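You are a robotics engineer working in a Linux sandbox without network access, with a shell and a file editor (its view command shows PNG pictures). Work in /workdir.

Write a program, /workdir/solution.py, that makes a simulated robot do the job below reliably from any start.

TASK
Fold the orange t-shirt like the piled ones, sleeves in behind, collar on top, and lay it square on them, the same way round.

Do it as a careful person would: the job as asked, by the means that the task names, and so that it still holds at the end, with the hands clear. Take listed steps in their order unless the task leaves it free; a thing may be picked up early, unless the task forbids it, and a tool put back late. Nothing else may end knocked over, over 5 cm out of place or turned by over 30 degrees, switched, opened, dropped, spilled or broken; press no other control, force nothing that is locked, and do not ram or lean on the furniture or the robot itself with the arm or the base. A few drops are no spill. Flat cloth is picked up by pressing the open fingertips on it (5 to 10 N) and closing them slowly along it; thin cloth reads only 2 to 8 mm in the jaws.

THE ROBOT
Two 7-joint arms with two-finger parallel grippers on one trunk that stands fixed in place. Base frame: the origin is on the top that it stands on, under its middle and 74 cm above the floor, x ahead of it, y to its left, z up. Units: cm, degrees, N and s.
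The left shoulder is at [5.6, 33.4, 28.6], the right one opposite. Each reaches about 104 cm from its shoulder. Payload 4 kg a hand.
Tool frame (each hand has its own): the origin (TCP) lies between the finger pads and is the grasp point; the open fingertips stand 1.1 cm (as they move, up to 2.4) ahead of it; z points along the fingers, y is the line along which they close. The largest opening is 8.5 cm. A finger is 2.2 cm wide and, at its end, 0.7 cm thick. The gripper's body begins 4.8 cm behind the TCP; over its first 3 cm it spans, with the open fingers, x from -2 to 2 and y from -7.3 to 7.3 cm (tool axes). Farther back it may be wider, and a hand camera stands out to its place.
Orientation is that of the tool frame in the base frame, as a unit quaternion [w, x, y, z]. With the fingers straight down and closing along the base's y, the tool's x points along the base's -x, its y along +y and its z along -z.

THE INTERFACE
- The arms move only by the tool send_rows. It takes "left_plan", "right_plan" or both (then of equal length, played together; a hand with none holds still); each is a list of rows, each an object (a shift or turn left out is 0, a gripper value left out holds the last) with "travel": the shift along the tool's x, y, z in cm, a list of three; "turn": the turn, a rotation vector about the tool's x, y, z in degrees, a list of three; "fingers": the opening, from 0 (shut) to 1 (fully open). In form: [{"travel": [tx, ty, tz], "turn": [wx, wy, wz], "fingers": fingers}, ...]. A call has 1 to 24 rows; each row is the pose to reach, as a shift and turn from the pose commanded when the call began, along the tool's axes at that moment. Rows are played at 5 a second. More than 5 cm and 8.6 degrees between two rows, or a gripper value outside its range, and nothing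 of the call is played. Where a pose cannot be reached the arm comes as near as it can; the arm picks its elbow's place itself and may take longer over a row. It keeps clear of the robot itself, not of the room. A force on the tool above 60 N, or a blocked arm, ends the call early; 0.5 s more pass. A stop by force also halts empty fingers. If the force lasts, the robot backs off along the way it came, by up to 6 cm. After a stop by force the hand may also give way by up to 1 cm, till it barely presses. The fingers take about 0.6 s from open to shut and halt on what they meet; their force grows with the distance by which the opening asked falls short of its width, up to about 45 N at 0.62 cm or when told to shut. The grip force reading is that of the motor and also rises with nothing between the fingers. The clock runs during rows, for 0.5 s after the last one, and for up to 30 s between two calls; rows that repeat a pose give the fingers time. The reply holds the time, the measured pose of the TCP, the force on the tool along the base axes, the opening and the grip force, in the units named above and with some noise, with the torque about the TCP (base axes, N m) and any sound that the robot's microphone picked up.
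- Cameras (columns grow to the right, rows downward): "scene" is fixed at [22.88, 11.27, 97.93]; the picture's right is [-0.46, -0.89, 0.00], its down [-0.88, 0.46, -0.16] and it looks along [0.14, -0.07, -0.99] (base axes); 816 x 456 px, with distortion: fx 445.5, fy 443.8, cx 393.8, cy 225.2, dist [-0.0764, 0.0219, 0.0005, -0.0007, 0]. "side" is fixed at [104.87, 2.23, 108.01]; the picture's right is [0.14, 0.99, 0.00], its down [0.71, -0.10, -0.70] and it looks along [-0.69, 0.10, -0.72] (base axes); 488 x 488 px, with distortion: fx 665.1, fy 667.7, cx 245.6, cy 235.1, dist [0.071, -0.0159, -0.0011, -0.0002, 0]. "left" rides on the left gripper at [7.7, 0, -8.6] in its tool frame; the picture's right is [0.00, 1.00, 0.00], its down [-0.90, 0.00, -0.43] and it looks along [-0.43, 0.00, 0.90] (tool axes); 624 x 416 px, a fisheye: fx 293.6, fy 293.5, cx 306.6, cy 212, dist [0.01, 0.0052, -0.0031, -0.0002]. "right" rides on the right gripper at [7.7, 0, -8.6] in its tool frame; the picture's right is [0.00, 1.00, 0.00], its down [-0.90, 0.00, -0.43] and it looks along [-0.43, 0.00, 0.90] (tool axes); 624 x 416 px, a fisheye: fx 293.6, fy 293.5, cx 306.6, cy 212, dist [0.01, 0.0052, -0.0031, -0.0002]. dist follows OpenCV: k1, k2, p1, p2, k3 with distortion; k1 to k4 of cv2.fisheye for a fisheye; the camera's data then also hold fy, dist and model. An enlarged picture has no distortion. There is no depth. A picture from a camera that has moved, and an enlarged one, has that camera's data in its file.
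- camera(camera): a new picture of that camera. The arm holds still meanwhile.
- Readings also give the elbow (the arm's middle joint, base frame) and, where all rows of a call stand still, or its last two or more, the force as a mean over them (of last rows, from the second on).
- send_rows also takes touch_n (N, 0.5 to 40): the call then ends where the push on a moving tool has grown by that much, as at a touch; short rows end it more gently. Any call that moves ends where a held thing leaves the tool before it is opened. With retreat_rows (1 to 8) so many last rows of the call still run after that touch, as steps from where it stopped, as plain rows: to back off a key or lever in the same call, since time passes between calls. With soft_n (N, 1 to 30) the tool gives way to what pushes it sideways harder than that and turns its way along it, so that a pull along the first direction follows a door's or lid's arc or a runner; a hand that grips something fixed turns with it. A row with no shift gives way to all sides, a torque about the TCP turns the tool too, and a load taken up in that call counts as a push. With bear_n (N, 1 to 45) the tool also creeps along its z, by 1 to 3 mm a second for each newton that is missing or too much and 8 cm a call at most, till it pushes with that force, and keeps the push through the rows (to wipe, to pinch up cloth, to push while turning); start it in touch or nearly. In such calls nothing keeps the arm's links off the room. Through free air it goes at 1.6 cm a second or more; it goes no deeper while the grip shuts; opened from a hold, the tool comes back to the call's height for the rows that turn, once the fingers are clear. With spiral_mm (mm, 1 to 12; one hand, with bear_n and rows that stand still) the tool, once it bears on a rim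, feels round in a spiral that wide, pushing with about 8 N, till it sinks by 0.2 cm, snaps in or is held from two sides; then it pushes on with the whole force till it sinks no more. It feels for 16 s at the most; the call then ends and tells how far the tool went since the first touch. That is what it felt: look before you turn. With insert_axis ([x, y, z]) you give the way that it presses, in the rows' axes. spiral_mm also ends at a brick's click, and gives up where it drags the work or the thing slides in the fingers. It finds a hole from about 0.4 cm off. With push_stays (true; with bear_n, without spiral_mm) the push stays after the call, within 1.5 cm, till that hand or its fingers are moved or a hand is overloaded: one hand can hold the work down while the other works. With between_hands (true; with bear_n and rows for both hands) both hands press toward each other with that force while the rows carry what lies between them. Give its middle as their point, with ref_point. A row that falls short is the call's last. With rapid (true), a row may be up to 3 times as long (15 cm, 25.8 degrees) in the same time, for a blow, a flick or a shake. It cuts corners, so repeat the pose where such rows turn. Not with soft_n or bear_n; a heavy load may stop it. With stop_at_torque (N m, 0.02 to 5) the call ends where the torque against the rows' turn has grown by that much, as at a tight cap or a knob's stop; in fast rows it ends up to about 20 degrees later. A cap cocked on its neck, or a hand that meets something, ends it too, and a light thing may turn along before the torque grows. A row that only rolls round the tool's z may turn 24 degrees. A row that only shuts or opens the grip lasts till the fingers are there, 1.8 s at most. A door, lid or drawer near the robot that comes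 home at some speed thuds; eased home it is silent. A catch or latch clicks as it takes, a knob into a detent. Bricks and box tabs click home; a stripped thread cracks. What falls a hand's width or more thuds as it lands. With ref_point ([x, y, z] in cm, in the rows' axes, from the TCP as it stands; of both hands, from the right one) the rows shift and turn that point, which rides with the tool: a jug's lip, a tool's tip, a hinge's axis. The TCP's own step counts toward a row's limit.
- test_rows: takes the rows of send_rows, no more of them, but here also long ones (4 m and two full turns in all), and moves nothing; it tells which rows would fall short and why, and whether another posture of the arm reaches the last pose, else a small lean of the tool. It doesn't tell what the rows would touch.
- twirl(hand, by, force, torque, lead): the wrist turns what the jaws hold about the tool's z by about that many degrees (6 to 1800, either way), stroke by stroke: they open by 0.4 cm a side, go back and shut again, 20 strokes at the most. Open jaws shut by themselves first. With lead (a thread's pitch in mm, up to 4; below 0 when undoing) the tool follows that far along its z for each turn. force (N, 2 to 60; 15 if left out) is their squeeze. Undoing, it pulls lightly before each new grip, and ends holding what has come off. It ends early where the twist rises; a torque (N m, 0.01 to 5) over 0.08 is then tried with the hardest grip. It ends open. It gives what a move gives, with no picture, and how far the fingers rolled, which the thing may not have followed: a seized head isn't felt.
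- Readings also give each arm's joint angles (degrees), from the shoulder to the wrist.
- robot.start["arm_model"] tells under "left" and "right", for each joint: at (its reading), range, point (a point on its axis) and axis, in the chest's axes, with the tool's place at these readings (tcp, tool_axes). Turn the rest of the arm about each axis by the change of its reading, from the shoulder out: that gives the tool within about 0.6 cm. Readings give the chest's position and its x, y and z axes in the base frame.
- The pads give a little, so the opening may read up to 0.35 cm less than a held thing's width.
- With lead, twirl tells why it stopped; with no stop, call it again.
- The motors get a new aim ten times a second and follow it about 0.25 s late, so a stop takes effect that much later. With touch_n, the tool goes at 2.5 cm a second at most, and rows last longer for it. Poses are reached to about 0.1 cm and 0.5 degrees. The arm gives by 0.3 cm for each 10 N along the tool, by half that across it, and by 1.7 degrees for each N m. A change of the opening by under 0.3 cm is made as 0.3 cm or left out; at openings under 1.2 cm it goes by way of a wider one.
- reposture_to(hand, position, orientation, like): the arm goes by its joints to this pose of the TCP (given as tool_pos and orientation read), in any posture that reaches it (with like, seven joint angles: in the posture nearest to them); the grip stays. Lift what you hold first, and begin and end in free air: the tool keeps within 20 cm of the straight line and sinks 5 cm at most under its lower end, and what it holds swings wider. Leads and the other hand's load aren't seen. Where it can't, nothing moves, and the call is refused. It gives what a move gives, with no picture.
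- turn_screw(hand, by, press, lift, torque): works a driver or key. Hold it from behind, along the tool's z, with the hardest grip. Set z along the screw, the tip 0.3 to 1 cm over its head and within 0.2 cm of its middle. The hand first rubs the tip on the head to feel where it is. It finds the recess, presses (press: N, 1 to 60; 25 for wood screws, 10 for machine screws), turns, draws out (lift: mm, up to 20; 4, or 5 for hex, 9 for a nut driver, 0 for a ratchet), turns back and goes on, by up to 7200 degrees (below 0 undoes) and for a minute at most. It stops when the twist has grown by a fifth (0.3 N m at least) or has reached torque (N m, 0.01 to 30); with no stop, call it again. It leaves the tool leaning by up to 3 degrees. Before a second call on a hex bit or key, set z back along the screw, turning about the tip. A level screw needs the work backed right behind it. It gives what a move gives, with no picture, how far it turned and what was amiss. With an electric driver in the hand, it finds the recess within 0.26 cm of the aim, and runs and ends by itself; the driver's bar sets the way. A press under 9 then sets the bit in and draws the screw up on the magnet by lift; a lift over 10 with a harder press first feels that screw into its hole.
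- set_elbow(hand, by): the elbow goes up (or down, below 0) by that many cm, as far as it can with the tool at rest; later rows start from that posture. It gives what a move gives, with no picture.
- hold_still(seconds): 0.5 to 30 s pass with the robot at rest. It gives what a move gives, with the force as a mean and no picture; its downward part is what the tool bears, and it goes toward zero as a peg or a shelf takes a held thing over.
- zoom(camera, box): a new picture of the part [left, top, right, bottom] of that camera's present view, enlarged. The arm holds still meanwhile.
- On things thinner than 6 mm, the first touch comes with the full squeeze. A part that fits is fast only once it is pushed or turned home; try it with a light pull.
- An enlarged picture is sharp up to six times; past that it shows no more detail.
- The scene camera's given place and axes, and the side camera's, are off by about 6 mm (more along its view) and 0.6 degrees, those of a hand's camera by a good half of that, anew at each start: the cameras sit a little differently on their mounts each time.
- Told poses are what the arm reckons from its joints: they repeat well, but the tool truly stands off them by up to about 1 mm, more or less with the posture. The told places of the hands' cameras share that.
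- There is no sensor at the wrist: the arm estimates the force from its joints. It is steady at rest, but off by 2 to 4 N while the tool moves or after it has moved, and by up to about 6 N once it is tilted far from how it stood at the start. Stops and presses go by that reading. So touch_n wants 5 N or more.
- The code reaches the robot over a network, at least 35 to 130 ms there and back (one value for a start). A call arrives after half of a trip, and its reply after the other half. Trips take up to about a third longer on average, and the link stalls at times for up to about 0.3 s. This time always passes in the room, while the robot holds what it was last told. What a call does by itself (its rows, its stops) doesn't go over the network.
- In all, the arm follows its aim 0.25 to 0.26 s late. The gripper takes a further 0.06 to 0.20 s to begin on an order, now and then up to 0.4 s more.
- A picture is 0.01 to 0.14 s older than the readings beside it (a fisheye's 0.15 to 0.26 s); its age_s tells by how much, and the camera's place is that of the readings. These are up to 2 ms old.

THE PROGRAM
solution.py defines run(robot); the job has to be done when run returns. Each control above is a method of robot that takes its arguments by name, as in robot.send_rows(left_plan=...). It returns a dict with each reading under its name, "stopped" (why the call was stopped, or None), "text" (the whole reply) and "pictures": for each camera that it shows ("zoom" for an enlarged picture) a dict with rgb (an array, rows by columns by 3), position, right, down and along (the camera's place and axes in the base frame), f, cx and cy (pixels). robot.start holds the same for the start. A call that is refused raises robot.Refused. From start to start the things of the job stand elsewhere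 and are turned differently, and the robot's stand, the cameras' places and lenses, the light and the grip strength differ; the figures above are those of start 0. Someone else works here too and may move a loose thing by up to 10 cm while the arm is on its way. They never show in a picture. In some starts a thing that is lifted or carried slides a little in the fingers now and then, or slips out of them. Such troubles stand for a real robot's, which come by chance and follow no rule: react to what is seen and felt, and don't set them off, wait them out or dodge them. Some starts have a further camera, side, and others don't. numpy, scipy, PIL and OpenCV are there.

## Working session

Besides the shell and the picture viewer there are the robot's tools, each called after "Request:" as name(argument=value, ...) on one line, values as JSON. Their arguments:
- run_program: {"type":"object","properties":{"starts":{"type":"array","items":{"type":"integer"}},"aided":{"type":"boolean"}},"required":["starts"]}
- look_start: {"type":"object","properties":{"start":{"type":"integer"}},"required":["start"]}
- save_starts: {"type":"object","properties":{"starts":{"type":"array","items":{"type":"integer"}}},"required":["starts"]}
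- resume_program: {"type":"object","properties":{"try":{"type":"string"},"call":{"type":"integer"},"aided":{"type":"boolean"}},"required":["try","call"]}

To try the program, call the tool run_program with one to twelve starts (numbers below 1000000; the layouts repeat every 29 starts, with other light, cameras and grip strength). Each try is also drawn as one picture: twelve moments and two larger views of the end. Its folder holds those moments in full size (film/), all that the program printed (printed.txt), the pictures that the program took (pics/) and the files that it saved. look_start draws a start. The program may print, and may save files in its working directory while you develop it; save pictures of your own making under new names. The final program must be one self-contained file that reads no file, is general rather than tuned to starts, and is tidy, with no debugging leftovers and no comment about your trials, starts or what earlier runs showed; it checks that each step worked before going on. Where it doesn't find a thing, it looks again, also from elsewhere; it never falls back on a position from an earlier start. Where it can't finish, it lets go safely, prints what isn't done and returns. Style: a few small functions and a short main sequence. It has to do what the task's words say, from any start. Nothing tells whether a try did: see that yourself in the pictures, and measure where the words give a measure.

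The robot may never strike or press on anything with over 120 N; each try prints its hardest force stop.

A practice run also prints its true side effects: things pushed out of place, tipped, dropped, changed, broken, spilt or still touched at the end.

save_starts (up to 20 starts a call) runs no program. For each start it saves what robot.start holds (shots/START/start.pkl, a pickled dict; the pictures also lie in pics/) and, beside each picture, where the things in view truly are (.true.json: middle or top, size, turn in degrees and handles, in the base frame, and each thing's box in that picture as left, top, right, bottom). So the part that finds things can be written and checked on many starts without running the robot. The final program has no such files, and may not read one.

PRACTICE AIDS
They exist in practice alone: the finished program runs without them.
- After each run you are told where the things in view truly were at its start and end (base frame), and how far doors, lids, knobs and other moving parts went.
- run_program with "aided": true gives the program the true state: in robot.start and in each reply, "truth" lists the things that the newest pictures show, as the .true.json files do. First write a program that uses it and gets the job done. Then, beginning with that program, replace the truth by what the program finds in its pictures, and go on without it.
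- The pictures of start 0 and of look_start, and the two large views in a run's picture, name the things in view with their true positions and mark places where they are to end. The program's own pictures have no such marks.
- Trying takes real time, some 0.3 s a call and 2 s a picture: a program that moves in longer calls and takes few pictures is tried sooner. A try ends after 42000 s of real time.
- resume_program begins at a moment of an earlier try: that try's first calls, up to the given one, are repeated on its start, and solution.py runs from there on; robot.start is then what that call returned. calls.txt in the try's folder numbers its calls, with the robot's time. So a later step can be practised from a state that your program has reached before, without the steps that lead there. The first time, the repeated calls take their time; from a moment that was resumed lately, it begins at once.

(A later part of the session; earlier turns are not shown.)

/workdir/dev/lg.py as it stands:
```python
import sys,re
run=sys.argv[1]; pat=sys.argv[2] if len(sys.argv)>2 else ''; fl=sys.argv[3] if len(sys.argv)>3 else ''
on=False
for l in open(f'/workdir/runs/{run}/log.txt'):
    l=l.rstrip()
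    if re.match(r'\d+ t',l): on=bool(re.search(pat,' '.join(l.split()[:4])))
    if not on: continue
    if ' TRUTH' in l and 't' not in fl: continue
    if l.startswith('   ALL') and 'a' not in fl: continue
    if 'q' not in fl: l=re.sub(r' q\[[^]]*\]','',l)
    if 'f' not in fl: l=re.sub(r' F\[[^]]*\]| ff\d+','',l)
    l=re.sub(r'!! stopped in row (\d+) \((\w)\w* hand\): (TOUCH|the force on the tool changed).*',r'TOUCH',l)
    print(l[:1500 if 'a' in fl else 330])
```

View /workdir/tmp/a.png

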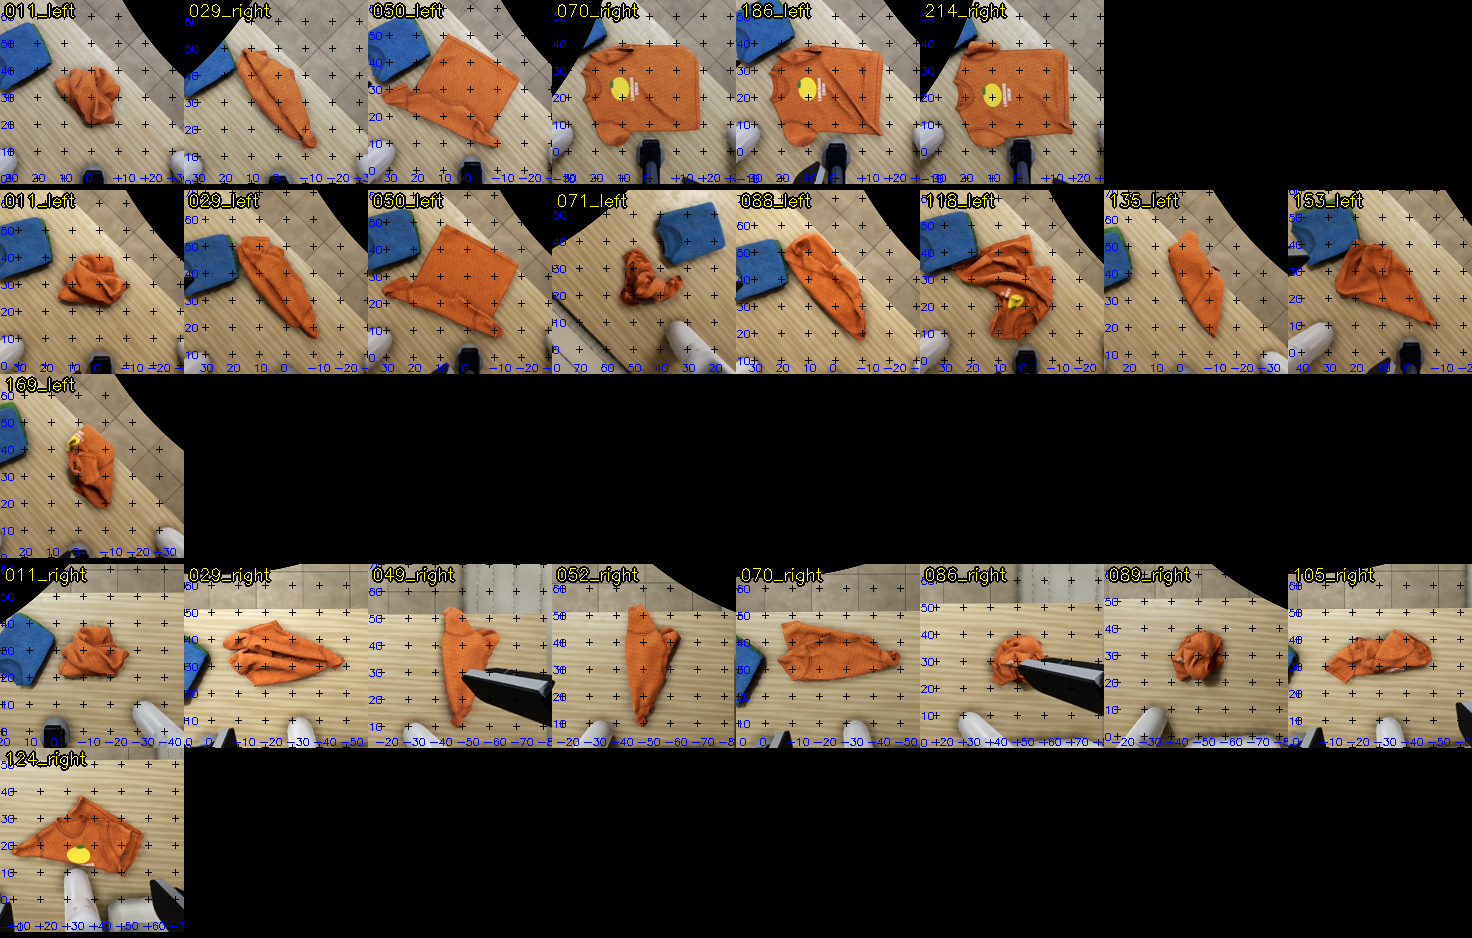

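```bash
cd /workdir; python3 dev/lg.py 017_start0 '' f | sed -n 48,125p | cut -c1-250
```

```text
55 t113.4 w2276 look_for_shirt/look_at/travel  | l [32.7,37.6,44,9.9,0.1,-0.1] F[0,-2,-0] w8.52 ff0 | r [21.9,-3,46,62.3,3.9,7.6] F[-4,-0,0] w8.52 ff0
   match n11 0.88 at (22.8,24.1) 91 area 1346
   match n4 0.51 at (22.8,23.1) 91 area 1346
   match n10 0.69 at (25.0,25.0) 87 area 1346
   match n10 0.95 at (11.2,22.1) 116 area 1346
   ready False 1 48.75 False 6.6
   site 64.3 (22.5,-15.5) -90
   site 137.7 (22.0,-13.2) -110
57 t119.3 w2295 spread/pinch/travel  | l [37,-13.9,12.4,6.2,-26.6,-2.8] F[-2,-2,-0] w2.96 ff0 | r [10,-16.9,12.6,6.3,-31.7,-3.5] F[-1,-0,1] w3.04 ff0
60 t121.4 w2303 lay_flat/spread/pinch  | l [36.8,-14,2.5,6.7,-26.4,-3.1] F[-0,-1,-1] w2.96 ff0 | r [10.1,-16.9,2.6,6.4,-32.3,-3.3] F[-2,2,2] w3.04 ff0
61 t123.0 w2325 spread/pinch/press_and_close  | l [36.8,-14.1,0.7,6.7,-26.4,-3.1] F[-1,-0,2] w2.96 ff0 TOUCH
62 t124.7 w2367 spread/pinch/press_and_close  | r [10,-17,0.8,6.4,-32.2,-3.4] F[-2,0,4] w3.04 ff0 TOUCH
63 t126.8 w2437 spread/pinch/press_and_close  | l [36.8,-12.7,0.8,6.7,-26.6,-3] F[-1,-2,1] w0.0 ff36 | r [10,-15.7,0.8,6.5,-32.5,-3.7] F[-3,-0,5] w0.36 ff9
   PRINT Setback: the fingers caught no cloth
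64 t128.6 w2482 put_down/let_go/glide  | l [36.8,-12.7,12.7,6.7,-26.3,-2.8] F[-1,0,-1] w2.48 ff0 | r [10.1,-15.8,12.7,6.3,-31.8,-3.4] F[-2,0,1] w2.48 ff0
65 t131.7 w2493 look_for_shirt/look_at/travel  | l [27.8,5.9,45.9,-51.2,7.5,-9.6] F[-0,-1,-1] w8.52 ff0 | r [32.8,-37.6,43.9,-9.9,-0.4,-0.2] F[-0,1,0] w8.52 ff0
66 t134.5 w2503 look_at/unwind/settle  | r [32.8,-37.6,44,-9.8,-0.4,-0.2] F[-2,-0,2] w8.52 ff0
   match n11 0.87 at (23.4,23.8) 89 area 1339
   match n4 0.60 at (23.9,23.0) 89 area 1339
   match n10 0.73 at (25.0,24.8) 87 area 1339
   match n10 0.96 at (11.1,22.0) 115 area 1339
   ready False 0 48.8125 False 6.3
   site 64.1 (22.5,-15.5) -90
   site 67.9 (22.0,-13.2) -110
68 t138.8 w2518 spread/pinch/travel  | l [36.3,-14.2,12.5,3.4,-27.8,-1.4] F[-1,-2,1] w3.08 ff0 | r [10.2,-15.6,12.4,28.5,-21,-11.5] F[-1,-0,2] w3.0 ff0
71 t140.1 w2527 lay_flat/spread/pinch  | l [36.5,-14.4,2.5,3.9,-28.4,-2] F[-2,-2,0] w3.08 ff0 | r [10.2,-15.7,2.4,29,-21,-11.4] F[-1,1,-0] w3.0 ff0
72 t141.8 w2552 spread/pinch/press_and_close  | l [36.4,-14.3,0.7,3.7,-28,-2.1] F[-3,1,3] w3.08 ff1 TOUCH
73 t143.5 w2597 spread/pinch/press_and_close  | r [10.2,-15.8,0.7,29,-20.7,-11.3] F[-1,2,3] w3.0 ff0 TOUCH
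74 t145.6 w2658 spread/pinch/press_and_close  | l [36.5,-13.1,0.8,3.8,-27.9,-2.2] F[-2,-3,3] w0.0 ff32 | r [9.8,-14.6,0.7,28.9,-20.7,-11.6] F[-2,2,4] w0.4 ff15
   PRINT Setback: the fingers caught no cloth
75 t148.9 w2747 put_down/let_go/glide  | l [36.5,-13,12.7,3.8,-27.9,-2.1] F[-1,-0,1] w2.48 ff0 | r [9.8,-14.6,12.6,28.8,-20.9,-11.3] F[-3,0,0] w2.48 ff0
76 t153.0 w2758 look_for_shirt/look_at/travel  | l [27.8,5.8,46,-51.6,7.6,-9.3] F[2,-1,-1] w8.52 ff0 | r [32.6,-37.7,44,-9.9,0.1,-0.2] F[-2,0,1] w8.52 ff0
   match n11 0.81 at (23.4,24.1) 89 area 1334
   match n4 0.68 at (23.4,23.4) 89 area 1334
   match n10 0.73 at (25.1,24.7) 87 area 1334
   match n10 0.96 at (11.0,21.9) 116 area 1334
   ready False 0 48.75 False 6.4
   site 64.0 (22.5,-15.5) -90
   site 68.1 (22.0,-13.2) -110
78 t157.1 w2772 spread/pinch/travel  | l [36.3,-14.4,12.5,3.3,-28.3,-1.6] F[-2,-0,-1] w2.96 ff0 | r [10.2,-15.3,12.6,28.3,-20.9,-11.3] F[-1,1,1] w3.08 ff0
81 t158.6 w2780 lay_flat/spread/pinch  | l [36.4,-14.3,2.5,3.2,-27.9,-1.9] F[-1,-1,-0] w2.96 ff0 | r [10.1,-15.4,2.4,28.3,-21.1,-11] F[-1,-0,-0] w3.08 ff0
82 t160.5 w2805 spread/pinch/press_and_close  | l [36.5,-14.3,0.7,3.2,-27.5,-1.3] F[-1,1,1] w3.0 ff0 TOUCH
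83 t162.2 w2841 spread/pinch/press_and_close  | r [10.1,-15.5,0.6,28.3,-20.9,-11] F[0,2,3] w3.08 ff0 TOUCH
84 t164.2 w2897 spread/pinch/press_and_close  | l [36.6,-13.1,0.8,3.3,-27.6,-1.4] F[-1,-1,2] w0.0 ff36 | r [9.8,-14.3,0.6,28.3,-20.8,-11.3] F[-2,0,5] w0.36 ff16
   PRINT Setback: the fingers caught no cloth
85 t166.5 w2956 put_down/let_go/glide  | l [36.5,-13,12.8,3.3,-27.5,-1.4] F[-3,-2,-2] w2.48 ff0 | r [9.8,-14.4,12.6,28.3,-20.9,-11.1] F[-1,-0,1] w2.48 ff0
86 t169.7 w2974 look_for_shirt/look_at/travel  | l [27.7,5.8,45.9,-51.4,7.5,-9.3] F[-0,-1,-1] w8.52 ff0 | r [32.6,-37.6,44,-10.2,-0.1,0.1] F[-2,0,-0] w8.48 ff0
   match n11 0.72 at (23.2,24.2) 90 area 1322
   match n4 0.63 at (23.4,23.7) 89 area 1322
   match n10 0.71 at (25.1,24.4) 87 area 1322
   match n10 0.96 at (11.0,21.6) 116 area 1322
   ready False 0 48.6875 False 6.5
   site 62.7 (22.5,-15.5) -90
   site 66.3 (22.0,-13.2) -110
88 t173.5 w2987 spread/pinch/travel  | l [36.6,-14.6,12.5,3.1,-30.8,-1.8] F[-3,-1,1] w3.08 ff0 | r [10,-16.2,12.4,3.5,-32.1,-2.2] F[-1,1,1] w3.0 ff0
91 t175.0 w2995 lay_flat/spread/pinch  | l [36.6,-14.5,2.6,3.3,-30.8,-1.9] F[-0,-1,2] w3.08 ff0 | r [10.1,-16,2.6,3.1,-32.1,-1.6] F[-2,0,2] w3.0 ff0
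92 t176.9 w3022 spread/pinch/press_and_close  | l [36.6,-14.5,0.8,3.3,-30.8,-1.9] F[-2,-0,3] w3.08 ff1 TOUCH
93 t178.6 w3065 spread/pinch/press_and_close  | r [10.1,-16,0.7,3.1,-32,-1.4] F[-0,1,4] w3.0 ff1 TOUCH
94 t180.2 w3103 spread/pinch/press_and_close  | l [36.7,-13.2,0.8,3.4,-30.7,-1.5] F[-1,-1,2] w0.0 ff33 | r [10.1,-14.8,0.8,3.2,-32.3,-1.6] F[-3,-0,5] w0.33 ff12
   PRINT Setback: the fingers caught no cloth
95 t182.7 w3151 put_down/let_go/glide  | l [36.6,-13.2,12.7,3.4,-30.7,-1.5] F[-1,-2,-1] w2.48 ff0 | r [10.2,-14.7,12.6,3.2,-32.3,-1.6] F[-2,1,2] w2.52 ff0
96 t186.4 w3164 look_for_shirt/look_at/travel  | l [27.6,5.8,45.9,-51.4,7.6,-9.3] F[-1,-2,-0] w8.52 ff0 | r [32.5,-37.6,44.2,-10.2,-0.1,0.1] F[-2,0,1] w8.52 ff0
   match n11 0.74 at (24.4,24.4) 87 area 1317
   match n4 0.69 at (24.5,24.1) 87 area 1317
   match n10 0.70 at (25.1,24.7) 87 area 1317
   match n10 0.96 at (11.0,21.9) 116 area 1317
   ready False 0 48.6875 False 6.2
   site 64.0 (22.5,-15.5) -90
   site 69.5 (22.0,-13.2) -110
98 t191.9 w3181 spread/pinch/travel  | l [36.1,-14.6,12.4,0.1,-16.8,-0.1] F[-1,-2,-0] w3.08 ff0 | r [10.1,-13.7,12.1,55,-9.3,-14.2] F[-1,1,2] w3.08 ff0
101 t193.2 w3193 lay_flat/spread/pinch  | l [36.2,-14.6,2.4,0.1,-16.8,-0.1] F[-2,-1,0] w3.08 ff0 | r [10.1,-13.5,2.2,55,-10,-13.9] F[-2,1,1] w3.08 ff0
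102 t195.0 w3223 spread/pinch/press_and_close  | l [36.2,-14.6,0.4,-0.5,-16.8,0.1] F[-1,-2,2] w3.08 ff0 TOUCH
103 t196.7 w3259 spread/pinch/press_and_close  | r [10.1,-13.5,0.5,55.2,-9.6,-13.9] F[-2,1,5] w2.92 ff0 TOUCH
104 t198.8 w3312 spread/pinch/press_and_close  | l [36.2,-13.2,0.6,-0.3,-16.8,0.1] F[-2,-2,3] w0.0 ff36 | r [9.6,-13,0.5,55,-9.6,-13.9] F[-1,-1,6] w0.33 ff11
   PRINT Setback: the fingers caught no cloth
105 t202.1 w3381 put_down/let_go/glide  | l [36.3,-13.2,12.3,-0.3,-16.8,0.1] F[-0,1,-1] w2.48 ff0 | r [9.6,-13,12.4,55,-9.8,-13.6] F[-2,1,2] w2.52 ff0
106 t206.6 w3400 look_for_shirt/look_at/travel  | l [27.7,5.8,46.1,-51.2,7.5,-9.3] F[-1,-1,-1] w8.52 ff0 | r [32.6,-37.6,44.1,-9.9,0.2,-0.2] F[-2,-0,0] w8.48 ff0
   match n11 0.71 at (23.6,24.2) 89 area 1327
```

```bash
cd /workdir; python3 dev/lg.py 017_start15 '' f | head -150| cut -c1-330
```

```text
1 t7.8 w14 survey/settle  | l [39.4,26.6,48,-10.7,10.5,-1.9] F[-1,0,-2] w8.51 ff0
2 t16.0 w34 survey/settle  | r [39.4,-26.7,48,10.7,10.5,2] F[0,0,-2] w8.51 ff0
5 t18.5 w43 look_for_pile/look_at/travel  | l [32.7,11.9,46.1,-38.1,2.7,-2.3] F[0,1,-1] w8.51 ff0 | r [32.5,-37.7,44,-10.2,0.2,0.2] F[-1,-1,-1] w8.51 ff0
   pile True (30.0,12.2) 148.0 21.6 x 18.3
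   folding min 22.9
7 t27.1 w66 look_for_shirt/look_at/travel  | l [32.6,37.8,43.9,10,-0.3,-0.1] F[1,0,-1] w8.51 ff0 | r [31.5,-10.5,45.9,41.5,2.1,1.5] F[-2,-1,-1] w8.51 ff0
   match n11 1.97 at (62.2,-9.3) -1 area 356
   match n4 1.73 at (-0.8,2.6) 141 area 356
   match n10 1.27 at (22.2,1.1) 155 area 356
   match n10 1.19 at (25.9,-27.3) -141 area 356
   site 6.3 (32.5,-40.0) -70
   site 1.8 (32.5,-47.5) -100
9 t30.8 w77 draw_out/pinch/travel  | l [32.7,37.7,44,9.9,0.1,-0.1] F[0,1,-1] w3.0 ff0 | r [22.6,-2.5,12.2,123.1,2.9,-4.5] F[1,1,-0] w3.04 ff0
11 t32.4 w93 lay_flat/draw_out/pinch  | r [22.6,-2.7,2.1,123,2.9,-4.5] F[-2,0,-1] w3.04 ff0
12 t34.1 w154 draw_out/pinch/press_and_close  | r [22.7,-2.6,0.3,123.1,3.4,-4.7] F[0,-2,2] w3.04 ff0 TOUCH
13 t35.7 w219 draw_out/pinch/press_and_close  | r [22.7,-2.5,0.4,123.1,3.3,-4.9] F[0,-1,3] w0.56 ff6
14 t39.8 w449 draw_out/hang/carry  | l [32.6,37.6,44,9.9,0.1,-0.1] F[0,1,-1] w2.97 ff0 | r [32.9,-7.5,47.4,64.9,9.7,0.2] F[-1,-2,-2] w0.53 ff4
15 t43.6 w575 draw_out/hang/carry  | l [32.6,37.8,44,10.3,-0,0.1] F[0,1,-1] w3.0 ff0 | r [41.2,1.8,45,-49.6,8.8,5.1] F[-2,1,-2] w0.49 ff4
18 t48.0 w725 lay_flat/draw_out/carry  | l [32.6,37.7,44,9.8,-0,0.1] F[0,1,-2] w2.97 ff0 | r [32.4,-47.7,1.2,-50,-0.1,10.2] F[-2,2,2] w0.49 ff4
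21 t50.4 w789 draw_out/let_go/glide  | r [32.4,-47.6,13.2,-50,0,9.9] F[0,-1,-0] w2.48 ff0
22 t53.5 w798 look_for_shirt/look_at/travel  | l [32.6,37.7,44,9.8,-0,0.1] F[0,0,-1] w8.51 ff0 | r [39.5,-27.2,46,9.8,3.5,0.3] F[-1,-0,-1] w8.51 ff0
   site 13.2 (15.0,-27.5) 170
   site 28.6 (47.5,-22.5) 0
24 t58.0 w811 open_out/pinch/travel  | l [39,-9.4,12.1,-91.6,-0.1,-0.2] F[0,0,-1] w3.04 ff0 | r [31.9,-47.2,12.1,-85.6,-1.3,11.4] F[0,0,-1] w3.0 ff0
27 t59.7 w828 lay_flat/open_out/pinch  | l [38.8,-9.2,2.1,-92.1,0.1,-0.2] F[1,0,-1] w3.04 ff0 | r [32.1,-47.2,2.3,-85.4,-0.7,11.3] F[0,-0,-1] w2.97 ff0
28 t61.5 w872 open_out/pinch/press_and_close  | l [38.8,-9.3,0.3,-92.1,0,0.3] F[1,0,2] w3.04 ff0 TOUCH
29 t63.2 w931 open_out/pinch/press_and_close  | r [32.1,-47.2,0.4,-85.4,-0.7,11.3] F[-0,-0,2] w3.0 ff0 TOUCH
30 t64.9 w997 open_out/pinch/press_and_close  | l [38.8,-9.4,0.4,-92.1,0,0.3] F[1,1,1] w0.43 ff8 | r [32,-47.3,0.5,-85.4,-0.9,11.3] F[-1,3,1] w0.63 ff10
31 t68.3 w1145 open_out/hang/carry  | l [54.8,-15.1,35,-100.2,10.8,-19.1] F[-1,-1,-2] w0.43 ff8 | r [48.1,-53,34.9,-100,-0.3,10] F[-1,0,-2] w0.63 ff9
34 t71.0 w1255 lay_flat/open_out/stretch  | l [55.3,-11.5,35,-100.2,11,-19.1] F[-1,-0,-2] w0.17 ff0 | r [47.5,-56.6,34.9,-99.9,-0,10.2] F[1,-1,-1] w0.59 ff9 TOUCH
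35 t74.6 w1392 lay_flat/open_out/carry  | l [18.8,-5.6,1,-99.8,-0,-0.2] F[2,1,-2] w0.0 ff24 | r [11.1,-49.4,1,-100.3,0.3,21.8] F[-0,-1,-0] w0.63 ff8
   PRINT Setback: the shirt is not in the fingers
36 t76.8 w1456 put_down/let_go/glide  | l [18.9,-5.6,13,-99.8,0.1,-0.2] F[1,0,-2] w2.48 ff0 | r [11.1,-49.5,13,-100.2,0.2,21.3] F[2,-3,-2] w2.51 ff0
37 t80.9 w1466 look_for_shirt/look_at/travel  | l [26.7,18.8,30.7,-37.6,1,8.6] F[1,1,-2] w8.51 ff0 | r [22.7,-27.6,31.7,-20.2,-12.9,26.6] F[-0,-0,-2] w8.51 ff0
38 t84.2 w1478 look_for_shirt/look_at/travel  | l [32.7,37.7,44.1,9.9,-0.1,0.2] F[1,0,-1] w8.51 ff0 | r [31.5,-10.5,46.2,41.7,2.4,2.1] F[-0,-1,-4] w8.51 ff0
40 t88.7 w1494 look_for_shirt/look_at/travel  | l [32.6,37.6,43.9,10.1,0.1,0] F[0,0,-1] w8.51 ff0 | r [35,-50.5,45.9,-31.1,5.5,-3.1] F[-1,1,-0] w8.51 ff0
   match n11 1.67 at (44.8,-20.0) 68 area 542
   match n4 1.13 at (36.6,-84.9) -89 area 542
   match n10 1.09 at (29.0,-59.0) -97 area 542
   match n10 1.05 at (26.2,-42.9) 111 area 542
   site 265.5 (22.5,-42.5) -90
   site 15.7 (32.5,-47.5) -100
42 t93.3 w1511 draw_out/pinch/travel  | l [32.6,37.7,44,10.1,0.1,0] F[0,0,-2] w3.04 ff0 | r [11,-48.9,12.6,-10.4,-31.7,5.7] F[2,-1,-1] w3.04 ff0
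44 t94.7 w1527 lay_flat/draw_out/pinch  | r [10.9,-49,2.5,-10.4,-32,5.7] F[2,-1,-2] w3.04 ff0
45 t96.3 w1577 draw_out/pinch/press_and_close  | r [11,-49,1,-10.3,-31.4,6.1] F[2,-2,2] w3.04 ff0 TOUCH
46 t98.0 w1627 draw_out/pinch/press_and_close  | r [11.1,-49,1,-10.3,-31.7,6] F[1,-0,-0] w0.49 ff3
47 t101.6 w1732 draw_out/hang/carry  | l [32.6,37.7,44,10.1,0.1,0] F[0,0,-2] w3.04 ff0 | r [27,-35,43.9,22.5,-0.6,6.4] F[-1,0,-3] w0.23 ff30
48 t105.7 w1826 draw_out/hang/carry  | l [32.7,37.7,44,10.1,0.1,0] F[0,-0,-2] w3.04 ff0 | r [41.3,1.6,45,114.6,4.9,8.7] F[-2,0,-1] w0.23 ff30
51 t110.1 w1945 lay_flat/draw_out/carry  | l [32.6,37.7,44,10.1,0.2,0] F[0,0,-2] w3.04 ff0 | r [32.5,-47.5,1,115.3,-8.6,-4.9] F[1,2,2] w0.23 ff30
54 t113.0 w1992 draw_out/let_go/glide  | r [32.6,-47.4,12.9,115,-8.9,-14.9] F[-0,1,-2] w2.51 ff0
55 t117.2 w2002 look_for_shirt/look_at/travel  | l [32.6,37.7,44,9.8,-0.3,-0] F[0,0,-1] w8.51 ff0 | r [39.5,-27.1,45.9,9.9,3.3,0.4] F[-0,-0,-2] w8.51 ff0
   site 13.9 (15.0,-27.5) 170
   site 28.5 (47.5,-22.5) 0
57 t122.5 w2018 open_out/pinch/travel  | l [43.9,-10.1,12.1,-122.1,-0,0.3] F[1,1,-2] w2.97 ff0 | r [33.9,-47.3,12.3,-110.4,4.9,13.3] F[-2,-1,-1] w2.97 ff0
60 t124.0 w2030 lay_flat/open_out/pinch  | l [43.9,-10.3,1.9,-122.2,0,0.2] F[-0,0,-1] w2.97 ff0 | r [33.8,-47.4,2.3,-110.8,5,13.2] F[-3,-1,-3] w2.97 ff0
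61 t125.8 w2064 open_out/pinch/press_and_close  | l [44,-10.3,0.2,-122.2,-0.2,-0.4] F[0,1,1] w2.97 ff0 TOUCH
62 t127.5 w2098 open_out/pinch/press_and_close  | r [33.8,-47.4,0.5,-110.8,4.9,13] F[-1,0,1] w2.97 ff0 TOUCH
63 t129.9 w2181 open_out/pinch/press_and_close  | l [43.8,-10.5,0.3,-122.2,-0.1,-0.5] F[-0,2,2] w0.13 ff30 | r [33.8,-47.5,0.6,-110.6,5.2,13.1] F[-0,-0,1] w0.43 ff30
64 t133.2 w2283 open_out/hang/carry  | l [51.2,-13.5,37.3,-101.7,19.1,-10.9] F[-1,-1,-2] w0.0 ff24 | r [43.5,-51.2,37.2,-101.7,5,8.8] F[-1,-0,-2] w0.43 ff30 !! stopped in row 13 (left hand): the held thing left the tool; the commanded pose is now the measured one
   PRINT Setback: the shirt is not in the fingers
65 t137.8 w2423 recovering/put_down/glide  | l [37.9,-13.5,9.1,-101.7,5.2,-8.7] F[-0,0,-3] w0.0 ff24 | r [30.2,-51.3,9,-102,8.7,4.8] F[0,-0,-0] w0.43 ff30
66 t140.8 w2507 put_down/let_go/glide  | l [38,-13.5,21,-101.7,5.1,-8.6] F[0,1,-2] w2.48 ff0 | r [30.2,-51.4,21,-101.8,8.6,5.1] F[0,0,0] w2.51 ff0
67 t144.3 w2528 look_for_shirt/look_at/travel  | l [35.5,10.4,31.7,-49.3,2.5,-4.5] F[-0,0,-0] w8.51 ff0 | r [30.8,-32.3,32.7,-35.2,-3.2,5.2] F[-2,-0,-1] w8.51 ff0
68 t147.8 w2537 look_for_shirt/look_at/travel  | l [32.6,37.8,44,9.5,0.1,-0.2] F[1,-0,-2] w8.51 ff0 | r [31.5,-10.6,46,41.6,2.2,1.9] F[0,0,-1] w8.51 ff0
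70 t152.8 w2556 look_for_shirt/look_at/travel  | l [32.6,37.6,44,10.4,-0.2,0.2] F[2,1,-2] w8.51 ff0 | r [34.6,-51.3,45.8,-32.6,2.5,-1.3] F[-1,-0,-3] w8.51 ff0
   match n11 2.01 at (61.3,-34.4) 15 area 274
   match n4 1.80 at (60.4,-32.9) 19 area 274
   match n10 1.68 at (44.5,-58.0) 17 area 274
   match n10 1.63 at (32.6,-66.2) -126 area 274
   site 63.2 (32.5,-40.0) -70
   site 5.3 (32.5,-47.5) -100
72 t157.3 w2570 draw_out/pinch/travel  | l [32.6,37.8,44,10.2,0.1,-0.2] F[2,0,-2] w3.04 ff0 | r [23.1,-43.7,12.3,-49.9,-11.1,12.9] F[0,-0,-0] w2.97 ff0
74 t158.6 w2586 lay_flat/draw_out/pinch  | r [23.1,-43.6,2.3,-50.3,-10.7,13.2] F[0,-0,-1] w2.97 ff0
75 t160.1 w2630 draw_out/pinch/press_and_close  | r [23.2,-43.6,1.1,-50.2,-10.5,13.1] F[0,-2,4] w2.97 ff0 TOUCH
76 t161.7 w2691 draw_out/pinch/press_and_close  | r [23.3,-43.7,1.1,-50.1,-10.5,13.1] F[-1,-0,2] w0.49 ff4
77 t165.6 w2798 draw_out/hang/carry  | l [32.5,37.7,44,10.2,0.1,-0.2] F[2,0,-2] w3.04 ff0 | r [35.1,-34.6,45.6,-1.1,7,5.2] F[-1,-1,-4] w0.26 ff30
78 t169.3 w2891 draw_out/hang/carry  | l [32.7,37.7,43.9,9.8,-0.2,0.2] F[1,-0,-1] w3.04 ff0 | r [41.1,1.8,44.9,115.3,8.8,4.9] F[-0,1,-0] w0.26 ff30
81 t173.8 w3021 lay_flat/draw_out/carry  | l [32.6,37.6,44,10.2,0.1,-0.3] F[2,-0,-1] w3.04 ff0 | r [32.3,-47.5,1,114.8,-8.8,-4.7] F[1,0,2] w0.23 ff29
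84 t176.2 w3077 draw_out/let_go/glide  | r [32.3,-47.5,13,115,-8.8,-14.9] F[1,1,-2] w2.44 ff0
85 t180.5 w3087 look_for_shirt/look_at/travel  | l [32.6,37.7,44,9.9,-0.1,0.3] F[2,0,-2] w8.51 ff0 | r [39.6,-27.2,46,9.8,3.6,0.7] F[-2,-2,-2] w8.51 ff0
   site 14.3 (15.0,-27.5) 170
   site 32.3 (47.5,-22.5) 0
87 t185.3 w3102 open_out/pinch/travel  | l [30.1,-14.3,12,-74.7,0.1,-0.1] F[0,0,-2] w3.04 ff0 | r [33.2,-47.2,12.4,-113,5.7,14.3] F[0,-1,1] w3.0 ff0
90 t187.0 w3120 lay_flat/open_out/pinch  | l [30.3,-14.2,2,-74.7,0.2,-0.1] F[0,1,-1] w3.04 ff0 | r [33.2,-47.2,2.2,-112.7,5.8,13.9] F[-1,-0,-2] w3.0 ff0
91 t188.8 w3164 open_out/pinch/press_and_close  | l [30.3,-14.4,0.2,-74.2,0.2,-0.1] F[1,0,1] w3.04 ff0 TOUCH
92 t190.6 w3209 open_out/pinch/press_and_close  | r [33.3,-47.2,0.5,-112.7,5.7,14] F[-2,1,1] w3.0 ff0 TOUCH
93 t192.7 w3271 open_out/pinch/press_and_close  | l [30.3,-14.5,0.3,-74.1,0.2,-0.3] F[1,2,1] w0.4 ff7 | r [33.3,-47.3,0.5,-112.7,6,14.2] F[-2,2,0] w0.36 ff30
94 t197.2 w3398 open_out/hang/carry  | l [54.4,-17.8,34.9,-100,-0.1,-34.9] F[-0,-0,-3] w0.4 ff8 | r [48.5,-50.2,34.9,-100.1,5.1,8.4] F[-0,-1,-0] w0.36 ff30
97 t199.7 w3464 lay_flat/open_out/stretch  | l [54.7,-14.9,34.9,-100,-0,-34.9] F[-1,-2,-3] w0.4 ff8 | r [48,-53,34.8,-100.1,5.1,8.6] F[1,2,-1] w0.36 ff30 TOUCH
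98 t203.6 w3569 lay_flat/open_out/carry  | l [17.6,-13,1,-100,-0.1,-0.1] F[0,-1,-1] w0.4 ff7 | r [10.9,-50.2,1.2,-100.2,0.3,21.9] F[0,1,1] w0.36 ff30
101 t206.8 w3625 open_out/let_go/glide  | l [15.7,-12.7,13,-100,-0.1,-0.1] F[1,1,-1] w2.48 ff0 | r [9.2,-49.9,13.1,-99.7,0.1,21.9] F[-0,-0,-2] w2.44 ff0
102 t212.1 w3637 look_for_shirt/look_at/travel  | l [32.6,37.6,44.2,9.8,0.1,0.1] F[-1,1,-1] w8.51 ff0 | r [35,-28.8,45.8,8.3,-0.2,0.1] F[-2,-0,-2] w8.51 ff0
   match n11 1.48 at (-2.9,-23.5) 145 area 770
   match n4 0.83 at (-3.2,-23.9) 146 area 770
   match n10 1.20 at (34.1,-37.2) 3 area 770
   match n10 1.31 at (34.2,-34.5) 5 area 770
   site 5.9 (25.0,-37.5) -120
   site 12.5 (32.5,-47.5) -100
104 t218.3 w3653 draw_out/pinch/travel  | l [18.1,-11,12.1,-84.5,-0.2,0.1] F[1,0,-2] w3.0 ff0 | r [32.6,-37.7,44.1,-9.8,-0.2,0.1] F[0,2,0] w2.97 ff0
106 t219.7 w3662 lay_flat/draw_out/pinch  | l [18,-11,1.9,-84.7,-0.1,0.1] F[1,0,-3] w3.0 ff0
107 t221.4 w3695 draw_out/pinch/press_and_close  | l [18,-11,0.1,-84.8,0.2,0] F[0,1,-0] w3.0 ff0 TOUCH
108 t223.0 w3731 draw_out/pinch/press_and_close  | l [18,-11.2,0.2,-84.9,0,-0.3] F[1,1,2] w0.53 ff7
109 t227.0 w3824 draw_out/hang/carry  | l [27.4,-14.7,44.7,-55.5,-10.4,-16.3] F[0,1,-2] w0.49 ff7 | r [32.6,-37.7,44,-9.8,-0.2,0.1] F[0,1,0] w2.97 ff0
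110 t230.0 w3890 draw_out/hang/carry  | l [50,5.9,45,20,-0.3,-22.2] F[-2,-1,-2] w0.49 ff6 | r [32.6,-37.7,44,-10.3,0.2,-0.2] F[0,2,-1] w2.97 ff0
113 t235.2 w3992 lay_flat/draw_out/carry  | l [25.3,-37.6,1,20.1,0.1,-10] F[1,0,-2] w0.49 ff6 | r [32.6,-37.6,44,-9.8,-0.2,0.1] F[0,-0,-1] w2.97 ff0
116 t237.8 w4051 draw_out/let_go/glide  | l [25.2,-37.6,13,20,0.1,-20.1] F[-1,-0,-2] w2.48 ff0
117 t244.0 w4074 look_for_shirt/look_at/travel  | l [32.6,37.6,43.9,9.8,0,0] F[0,0,-1] w8.51 ff0 | r [37.2,-19.3,46,23.7,4.7,2] F[-1,-1,-2] w8.51 ff0
119 t246.7 w4082 look_for_shirt/look_at/travel  | l [39.5,26.8,46,-10.1,10.4,-1.8] F[0,-1,-2] w8.51 ff0 | r [32.6,-37.7,44.1,-10,-0.1,-0.3] F[0,0,-0] w8.51 ff0
121 t249.5 w4091 look_for_shirt/look_at/travel  | l [32.7,37.6,44,9.5,0.2,0] F[-1,0,-2] w8.51 ff0 | r [39.3,-26.8,46,10.6,10.3,2] F[-1,-1,-1] w8.51 ff0
123 t254.3 w4104 look_for_shirt/look_at/travel  | l [23.1,3.7,46,-59.8,5.4,-9.7] F[-0,-0,-1] w8.51 ff0 | r [32.7,-37.6,44,-9.9,0.4,0.2] F[-1,1,-1] w8.51 ff0
125 t258.5 w4115 look_for_shirt/look_at/travel  | l [23.4,32.1,46,-1.5,-2.2,3.9] F[1,1,-2] w8.51 ff0 | r [32.6,-37.6,43.9,-9.9,-0,-0.1] F[0,1,-1] w8.51 ff0
126 t261.5 w4122 look_for_shirt/look_at/travel  | l [23.6,60.9,46,57.9,-0.1,-0.1] F[-1,0,-1] w8.51 ff0 | r [32.6,-37.8,44,-9.9,0,0] F[1,1,-2] w8.51 ff0
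127 t265.4 w4132 look_at/unwind/settle  | l [23.6,60.8,46,57.8,0.1,-0.1] F[0,2,-2] w8.51 ff0
129 t270.1 w4149 look_for_shirt/look_at/travel  | l [32.6,37.8,44.1,10.3,0.1,0.2] F[1,2,-1] w8.51 ff0 | r [23.7,-60.8,46,-57.8,-0,0.4] F[0,-2,-2] w8.51 ff0
130 t273.0 w4158 look_at/unwind/settle  | r [23.7,-60.8,46,-57.7,-0,0.4] F[1,-2,-3] w8.51 ff0
   PRINT Setback: the shirt is nowhere to be seen
132 t278.5 w4171 look_for_shirt/look_at/travel  | l [32.6,37.7,44,9.9,-0.2,-0] F[1,2,-1] w8.51 ff0 | r [31.6,-10.7,46,41.4,2.1,2] F[-1,-0,-1] w8.51 ff0
133 t282.7 w4181 look_at/unwind/settle  | r [31.6,-10.8,46,41.2,2.1,2] F[0,-0,-1] w8.51 ff0
135 t286.3 w4193 look_for_shirt/look_at/travel  | l [39.3,26.6,46,-10.7,10.3,-2] F[-0,1,-2] w8.51 ff0 | r [32.6,-37.7,44,-9.9,0,0.2] F[-1,-0,-1] w8.51 ff0
137 t288.3 w4200 look_for_shirt/look_at/travel  | l [32.7,37.7,44,10,0.4,-0.3] F[0,-0,-2] w8.51 ff0 | r [39.4,-26.5,46,11,10.5,1.6] F[-2,-2,-0] w8.51 ff0
139 t292.3 w4211 look_for_shirt/look_at/travel  | l [22.8,3.5,46,-60.4,5.3,-9.4] F[-1,0,-2] w8.51 ff0 | r [32.6,-37.8,44,-10.3,-0.1,0] F[0,0,-1] w8.51 ff0
140 t296.2 w4219 look_at/unwind/settle  | l [22.8,3.6,46,-60.4,5.2,-9.7] F[0,1,-2] w8.51 ff0
142 t299.6 w4229 look_for_shirt/look_at/travel  | l [23.3,32.3,46.1,-1.4,-2.4,3.7] F[2,1,-1] w8.51 ff0 | r [32.6,-37.7,44,-10.2,0,0.2] F[0,0,-2] w8.51 ff0
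143 t302.8 w4236 look_for_shirt/look_at/travel  | l [23.7,60.9,46.2,57.2,-0,0.3] F[1,-0,-1] w8.51 ff0 | r [32.6,-37.7,44,-10.2,0,0.2] F[0,0,-2] w8.51 ff0
144 t306.9 w4245 look_at/unwind/settle  | l [23.7,61,46.1,57.1,-0.2,0.3] F[-0,-0,-1] w8.51 ff0
146 t310.9 w4255 look_for_shirt/look_at/travel  | l [32.6,37.6,44.1,10.2,-0.1,-0] F[0,1,-0] w8.51 ff0 | r [23.9,-61,46.1,-57,-0.1,-0.6] F[-0,1,-2] w8.51 ff0
147 t314.1 w4263 look_at/unwind/settle  | r [23.9,-61,46.2,-56.9,-0.1,-0.6] F[1,-1,-2] w8.51 ff0
   PRINT Setback: the shirt is nowhere to be seen
149 t319.6 w4278 look_for_shirt/look_at/travel  | l [32.6,37.7,44,9.9,-0.1,-0] F[1,1,-1] w8.51 ff0 | r [31.7,-10.7,46,41,2.6,2.2] F[-0,2,-2] w8.51 ff0
150 t323.6 w4287 look_at/unwind/settle  | r [31.7,-10.8,45.9,41,2.6,2.2] F[1,-0,-1] w8.51 ff0
152 t326.8 w4298 look_for_shirt/look_at/travel  | l [39.4,26.7,46,-10.8,10.9,-1.8] F[-0,0,-1] w8.51 ff0 | r [32.5,-37.7,44,-9.9,0,0] F[-1,1,-2] w8.51 ff0
154 t329.0 w4306 look_for_shirt/look_at/travel  | l [32.6,37.7,44,9.9,0.1,0] F[-1,0,-2] w8.51 ff0 | r [39.5,-26.6,46,10.6,10.4,2] F[-0,-1,-2] w8.51 ff0
156 t332.9 w4317 look_for_shirt/look_at/travel  | l [22.9,3.5,46.1,-60,5.3,-9.6] F[0,0,-1] w8.51 ff0 | r [32.6,-37.7,44,-10.1,-0.1,0] F[4,2,-1] w8.51 ff0
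157 t336.6 w4327 look_at/unwind/settle  | l [23,3.5,46.1,-60,5.5,-9.8] F[-0,0,-1] w8.51 ff0
159 t340.8 w4342 look_for_shirt/look_at/travel  | l [23.3,32.1,46.2,-1.4,-2.4,3.8] F[0,1,-1] w8.51 ff0 | r [32.6,-37.7,44,-10,-0.1,-0.1] F[4,2,-1] w8.51 ff0
160 t344.3 w4354 look_for_shirt/look_at/travel  | l [23.7,60.9,46.1,57.6,-0,0.3] F[1,1,-2] w8.51 ff0 | r [32.5,-37.8,44,-10,0.3,0.3] F[3,1,-2] w8.51 ff0
161 t348.9 w4368 look_at/unwind/settle  | l [23.8,60.9,46.1,57.6,0.3,0.2] F[-0,1,-1] w8.51 ff0
163 t352.8 w4382 look_for_shirt/look_at/travel  | l [32.5,37.6,43.9,10,-0.5,0.1] F[1,-0,-0] w8.51 ff0 | r [23.7,-60.9,46.2,-57.4,-0,-0.3] F[0,-1,-1] w8.51 ff0
164 t355.7 w4390 look_at/unwind/settle  | r [23.7,-60.9,46.1,-57.4,-0,-0.3] F[0,2,-2] w8.51 ff0
   PRINT Setback: the shirt is nowhere to be seen
166 t361.2 w4413 look_for_shirt/look_at/travel  | l [32.6,37.7,43.9,10,0,-0.2] F[0,-1,-0] w8.51 ff0 | r [31.5,-10.6,46,41.3,2.5,2.2] F[-1,0,-1] w8.51 ff0
167 t365.3 w4424 look_at/unwind/settle  | r [31.6,-10.6,46,41.4,2.4,2.1] F[-0,1,-2] w8.51 ff0
169 t369.6 w4441 look_for_shirt/look_at/travel  | l [39.4,26.7,46,-10.5,10.9,-1.7] F[-1,1,-1] w8.51 ff0 | r [32.5,-37.6,44.1,-9.9,0,0.2] F[-1,1,-1] w8.51 ff0
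171 t371.6 w4449 look_for_shirt/look_at/travel  | l [32.7,37.7,44,9.8,-0.2,-0] F[-1,0,-2] w8.51 ff0 | r [39.5,-26.7,45.9,10.6,10.4,1.4] F[-1,0,-2] w8.51 ff0
173 t375.7 w4464 look_for_shirt/look_at/travel  | l [23,3.5,46,-60,5.5,-9.4] F[-0,-0,-2] w8.51 ff0 | r [32.6,-37.8,43.9,-9.9,0,0.5] F[-2,0,-1] w8.51 ff0
174 t379.6 w4474 look_at/unwind/settle  | l [23,3.6,46,-59.9,5.6,-9.7] F[-2,1,-2] w8.51 ff0
176 t383.8 w4487 look_for_shirt/look_at/travel  | l [23.5,32.2,46.1,-1.1,-2.1,4.1] F[0,0,-2] w8.51 ff0 | r [32.6,-37.7,44,-9.9,0.2,0.4] F[-2,0,-2] w8.51 ff0
177 t386.8 w4497 look_for_shirt/look_at/travel  | l [23.8,60.9,46,57.5,-0.4,-0.1] F[0,-0,-2] w8.51 ff0 | r [32.6,-37.7,44,-10.3,-0.2,0] F[-2,-1,-1] w8.51 ff0
178 t390.7 w4508 look_at/unwind/settle  | l [23.9,60.9,45.9,57.5,-0.4,0] F[1,1,-2] w8.51 ff0
180 t395.5 w4522 look_for_shirt/look_at/travel  | l [32.5,37.7,44.1,10.3,0.2,-0.1] F[0,1,-1] w8.51 ff0 | r [23.8,-60.9,46.1,-57.4,0,0.3] F[-1,-0,-3] w8.51 ff0
```

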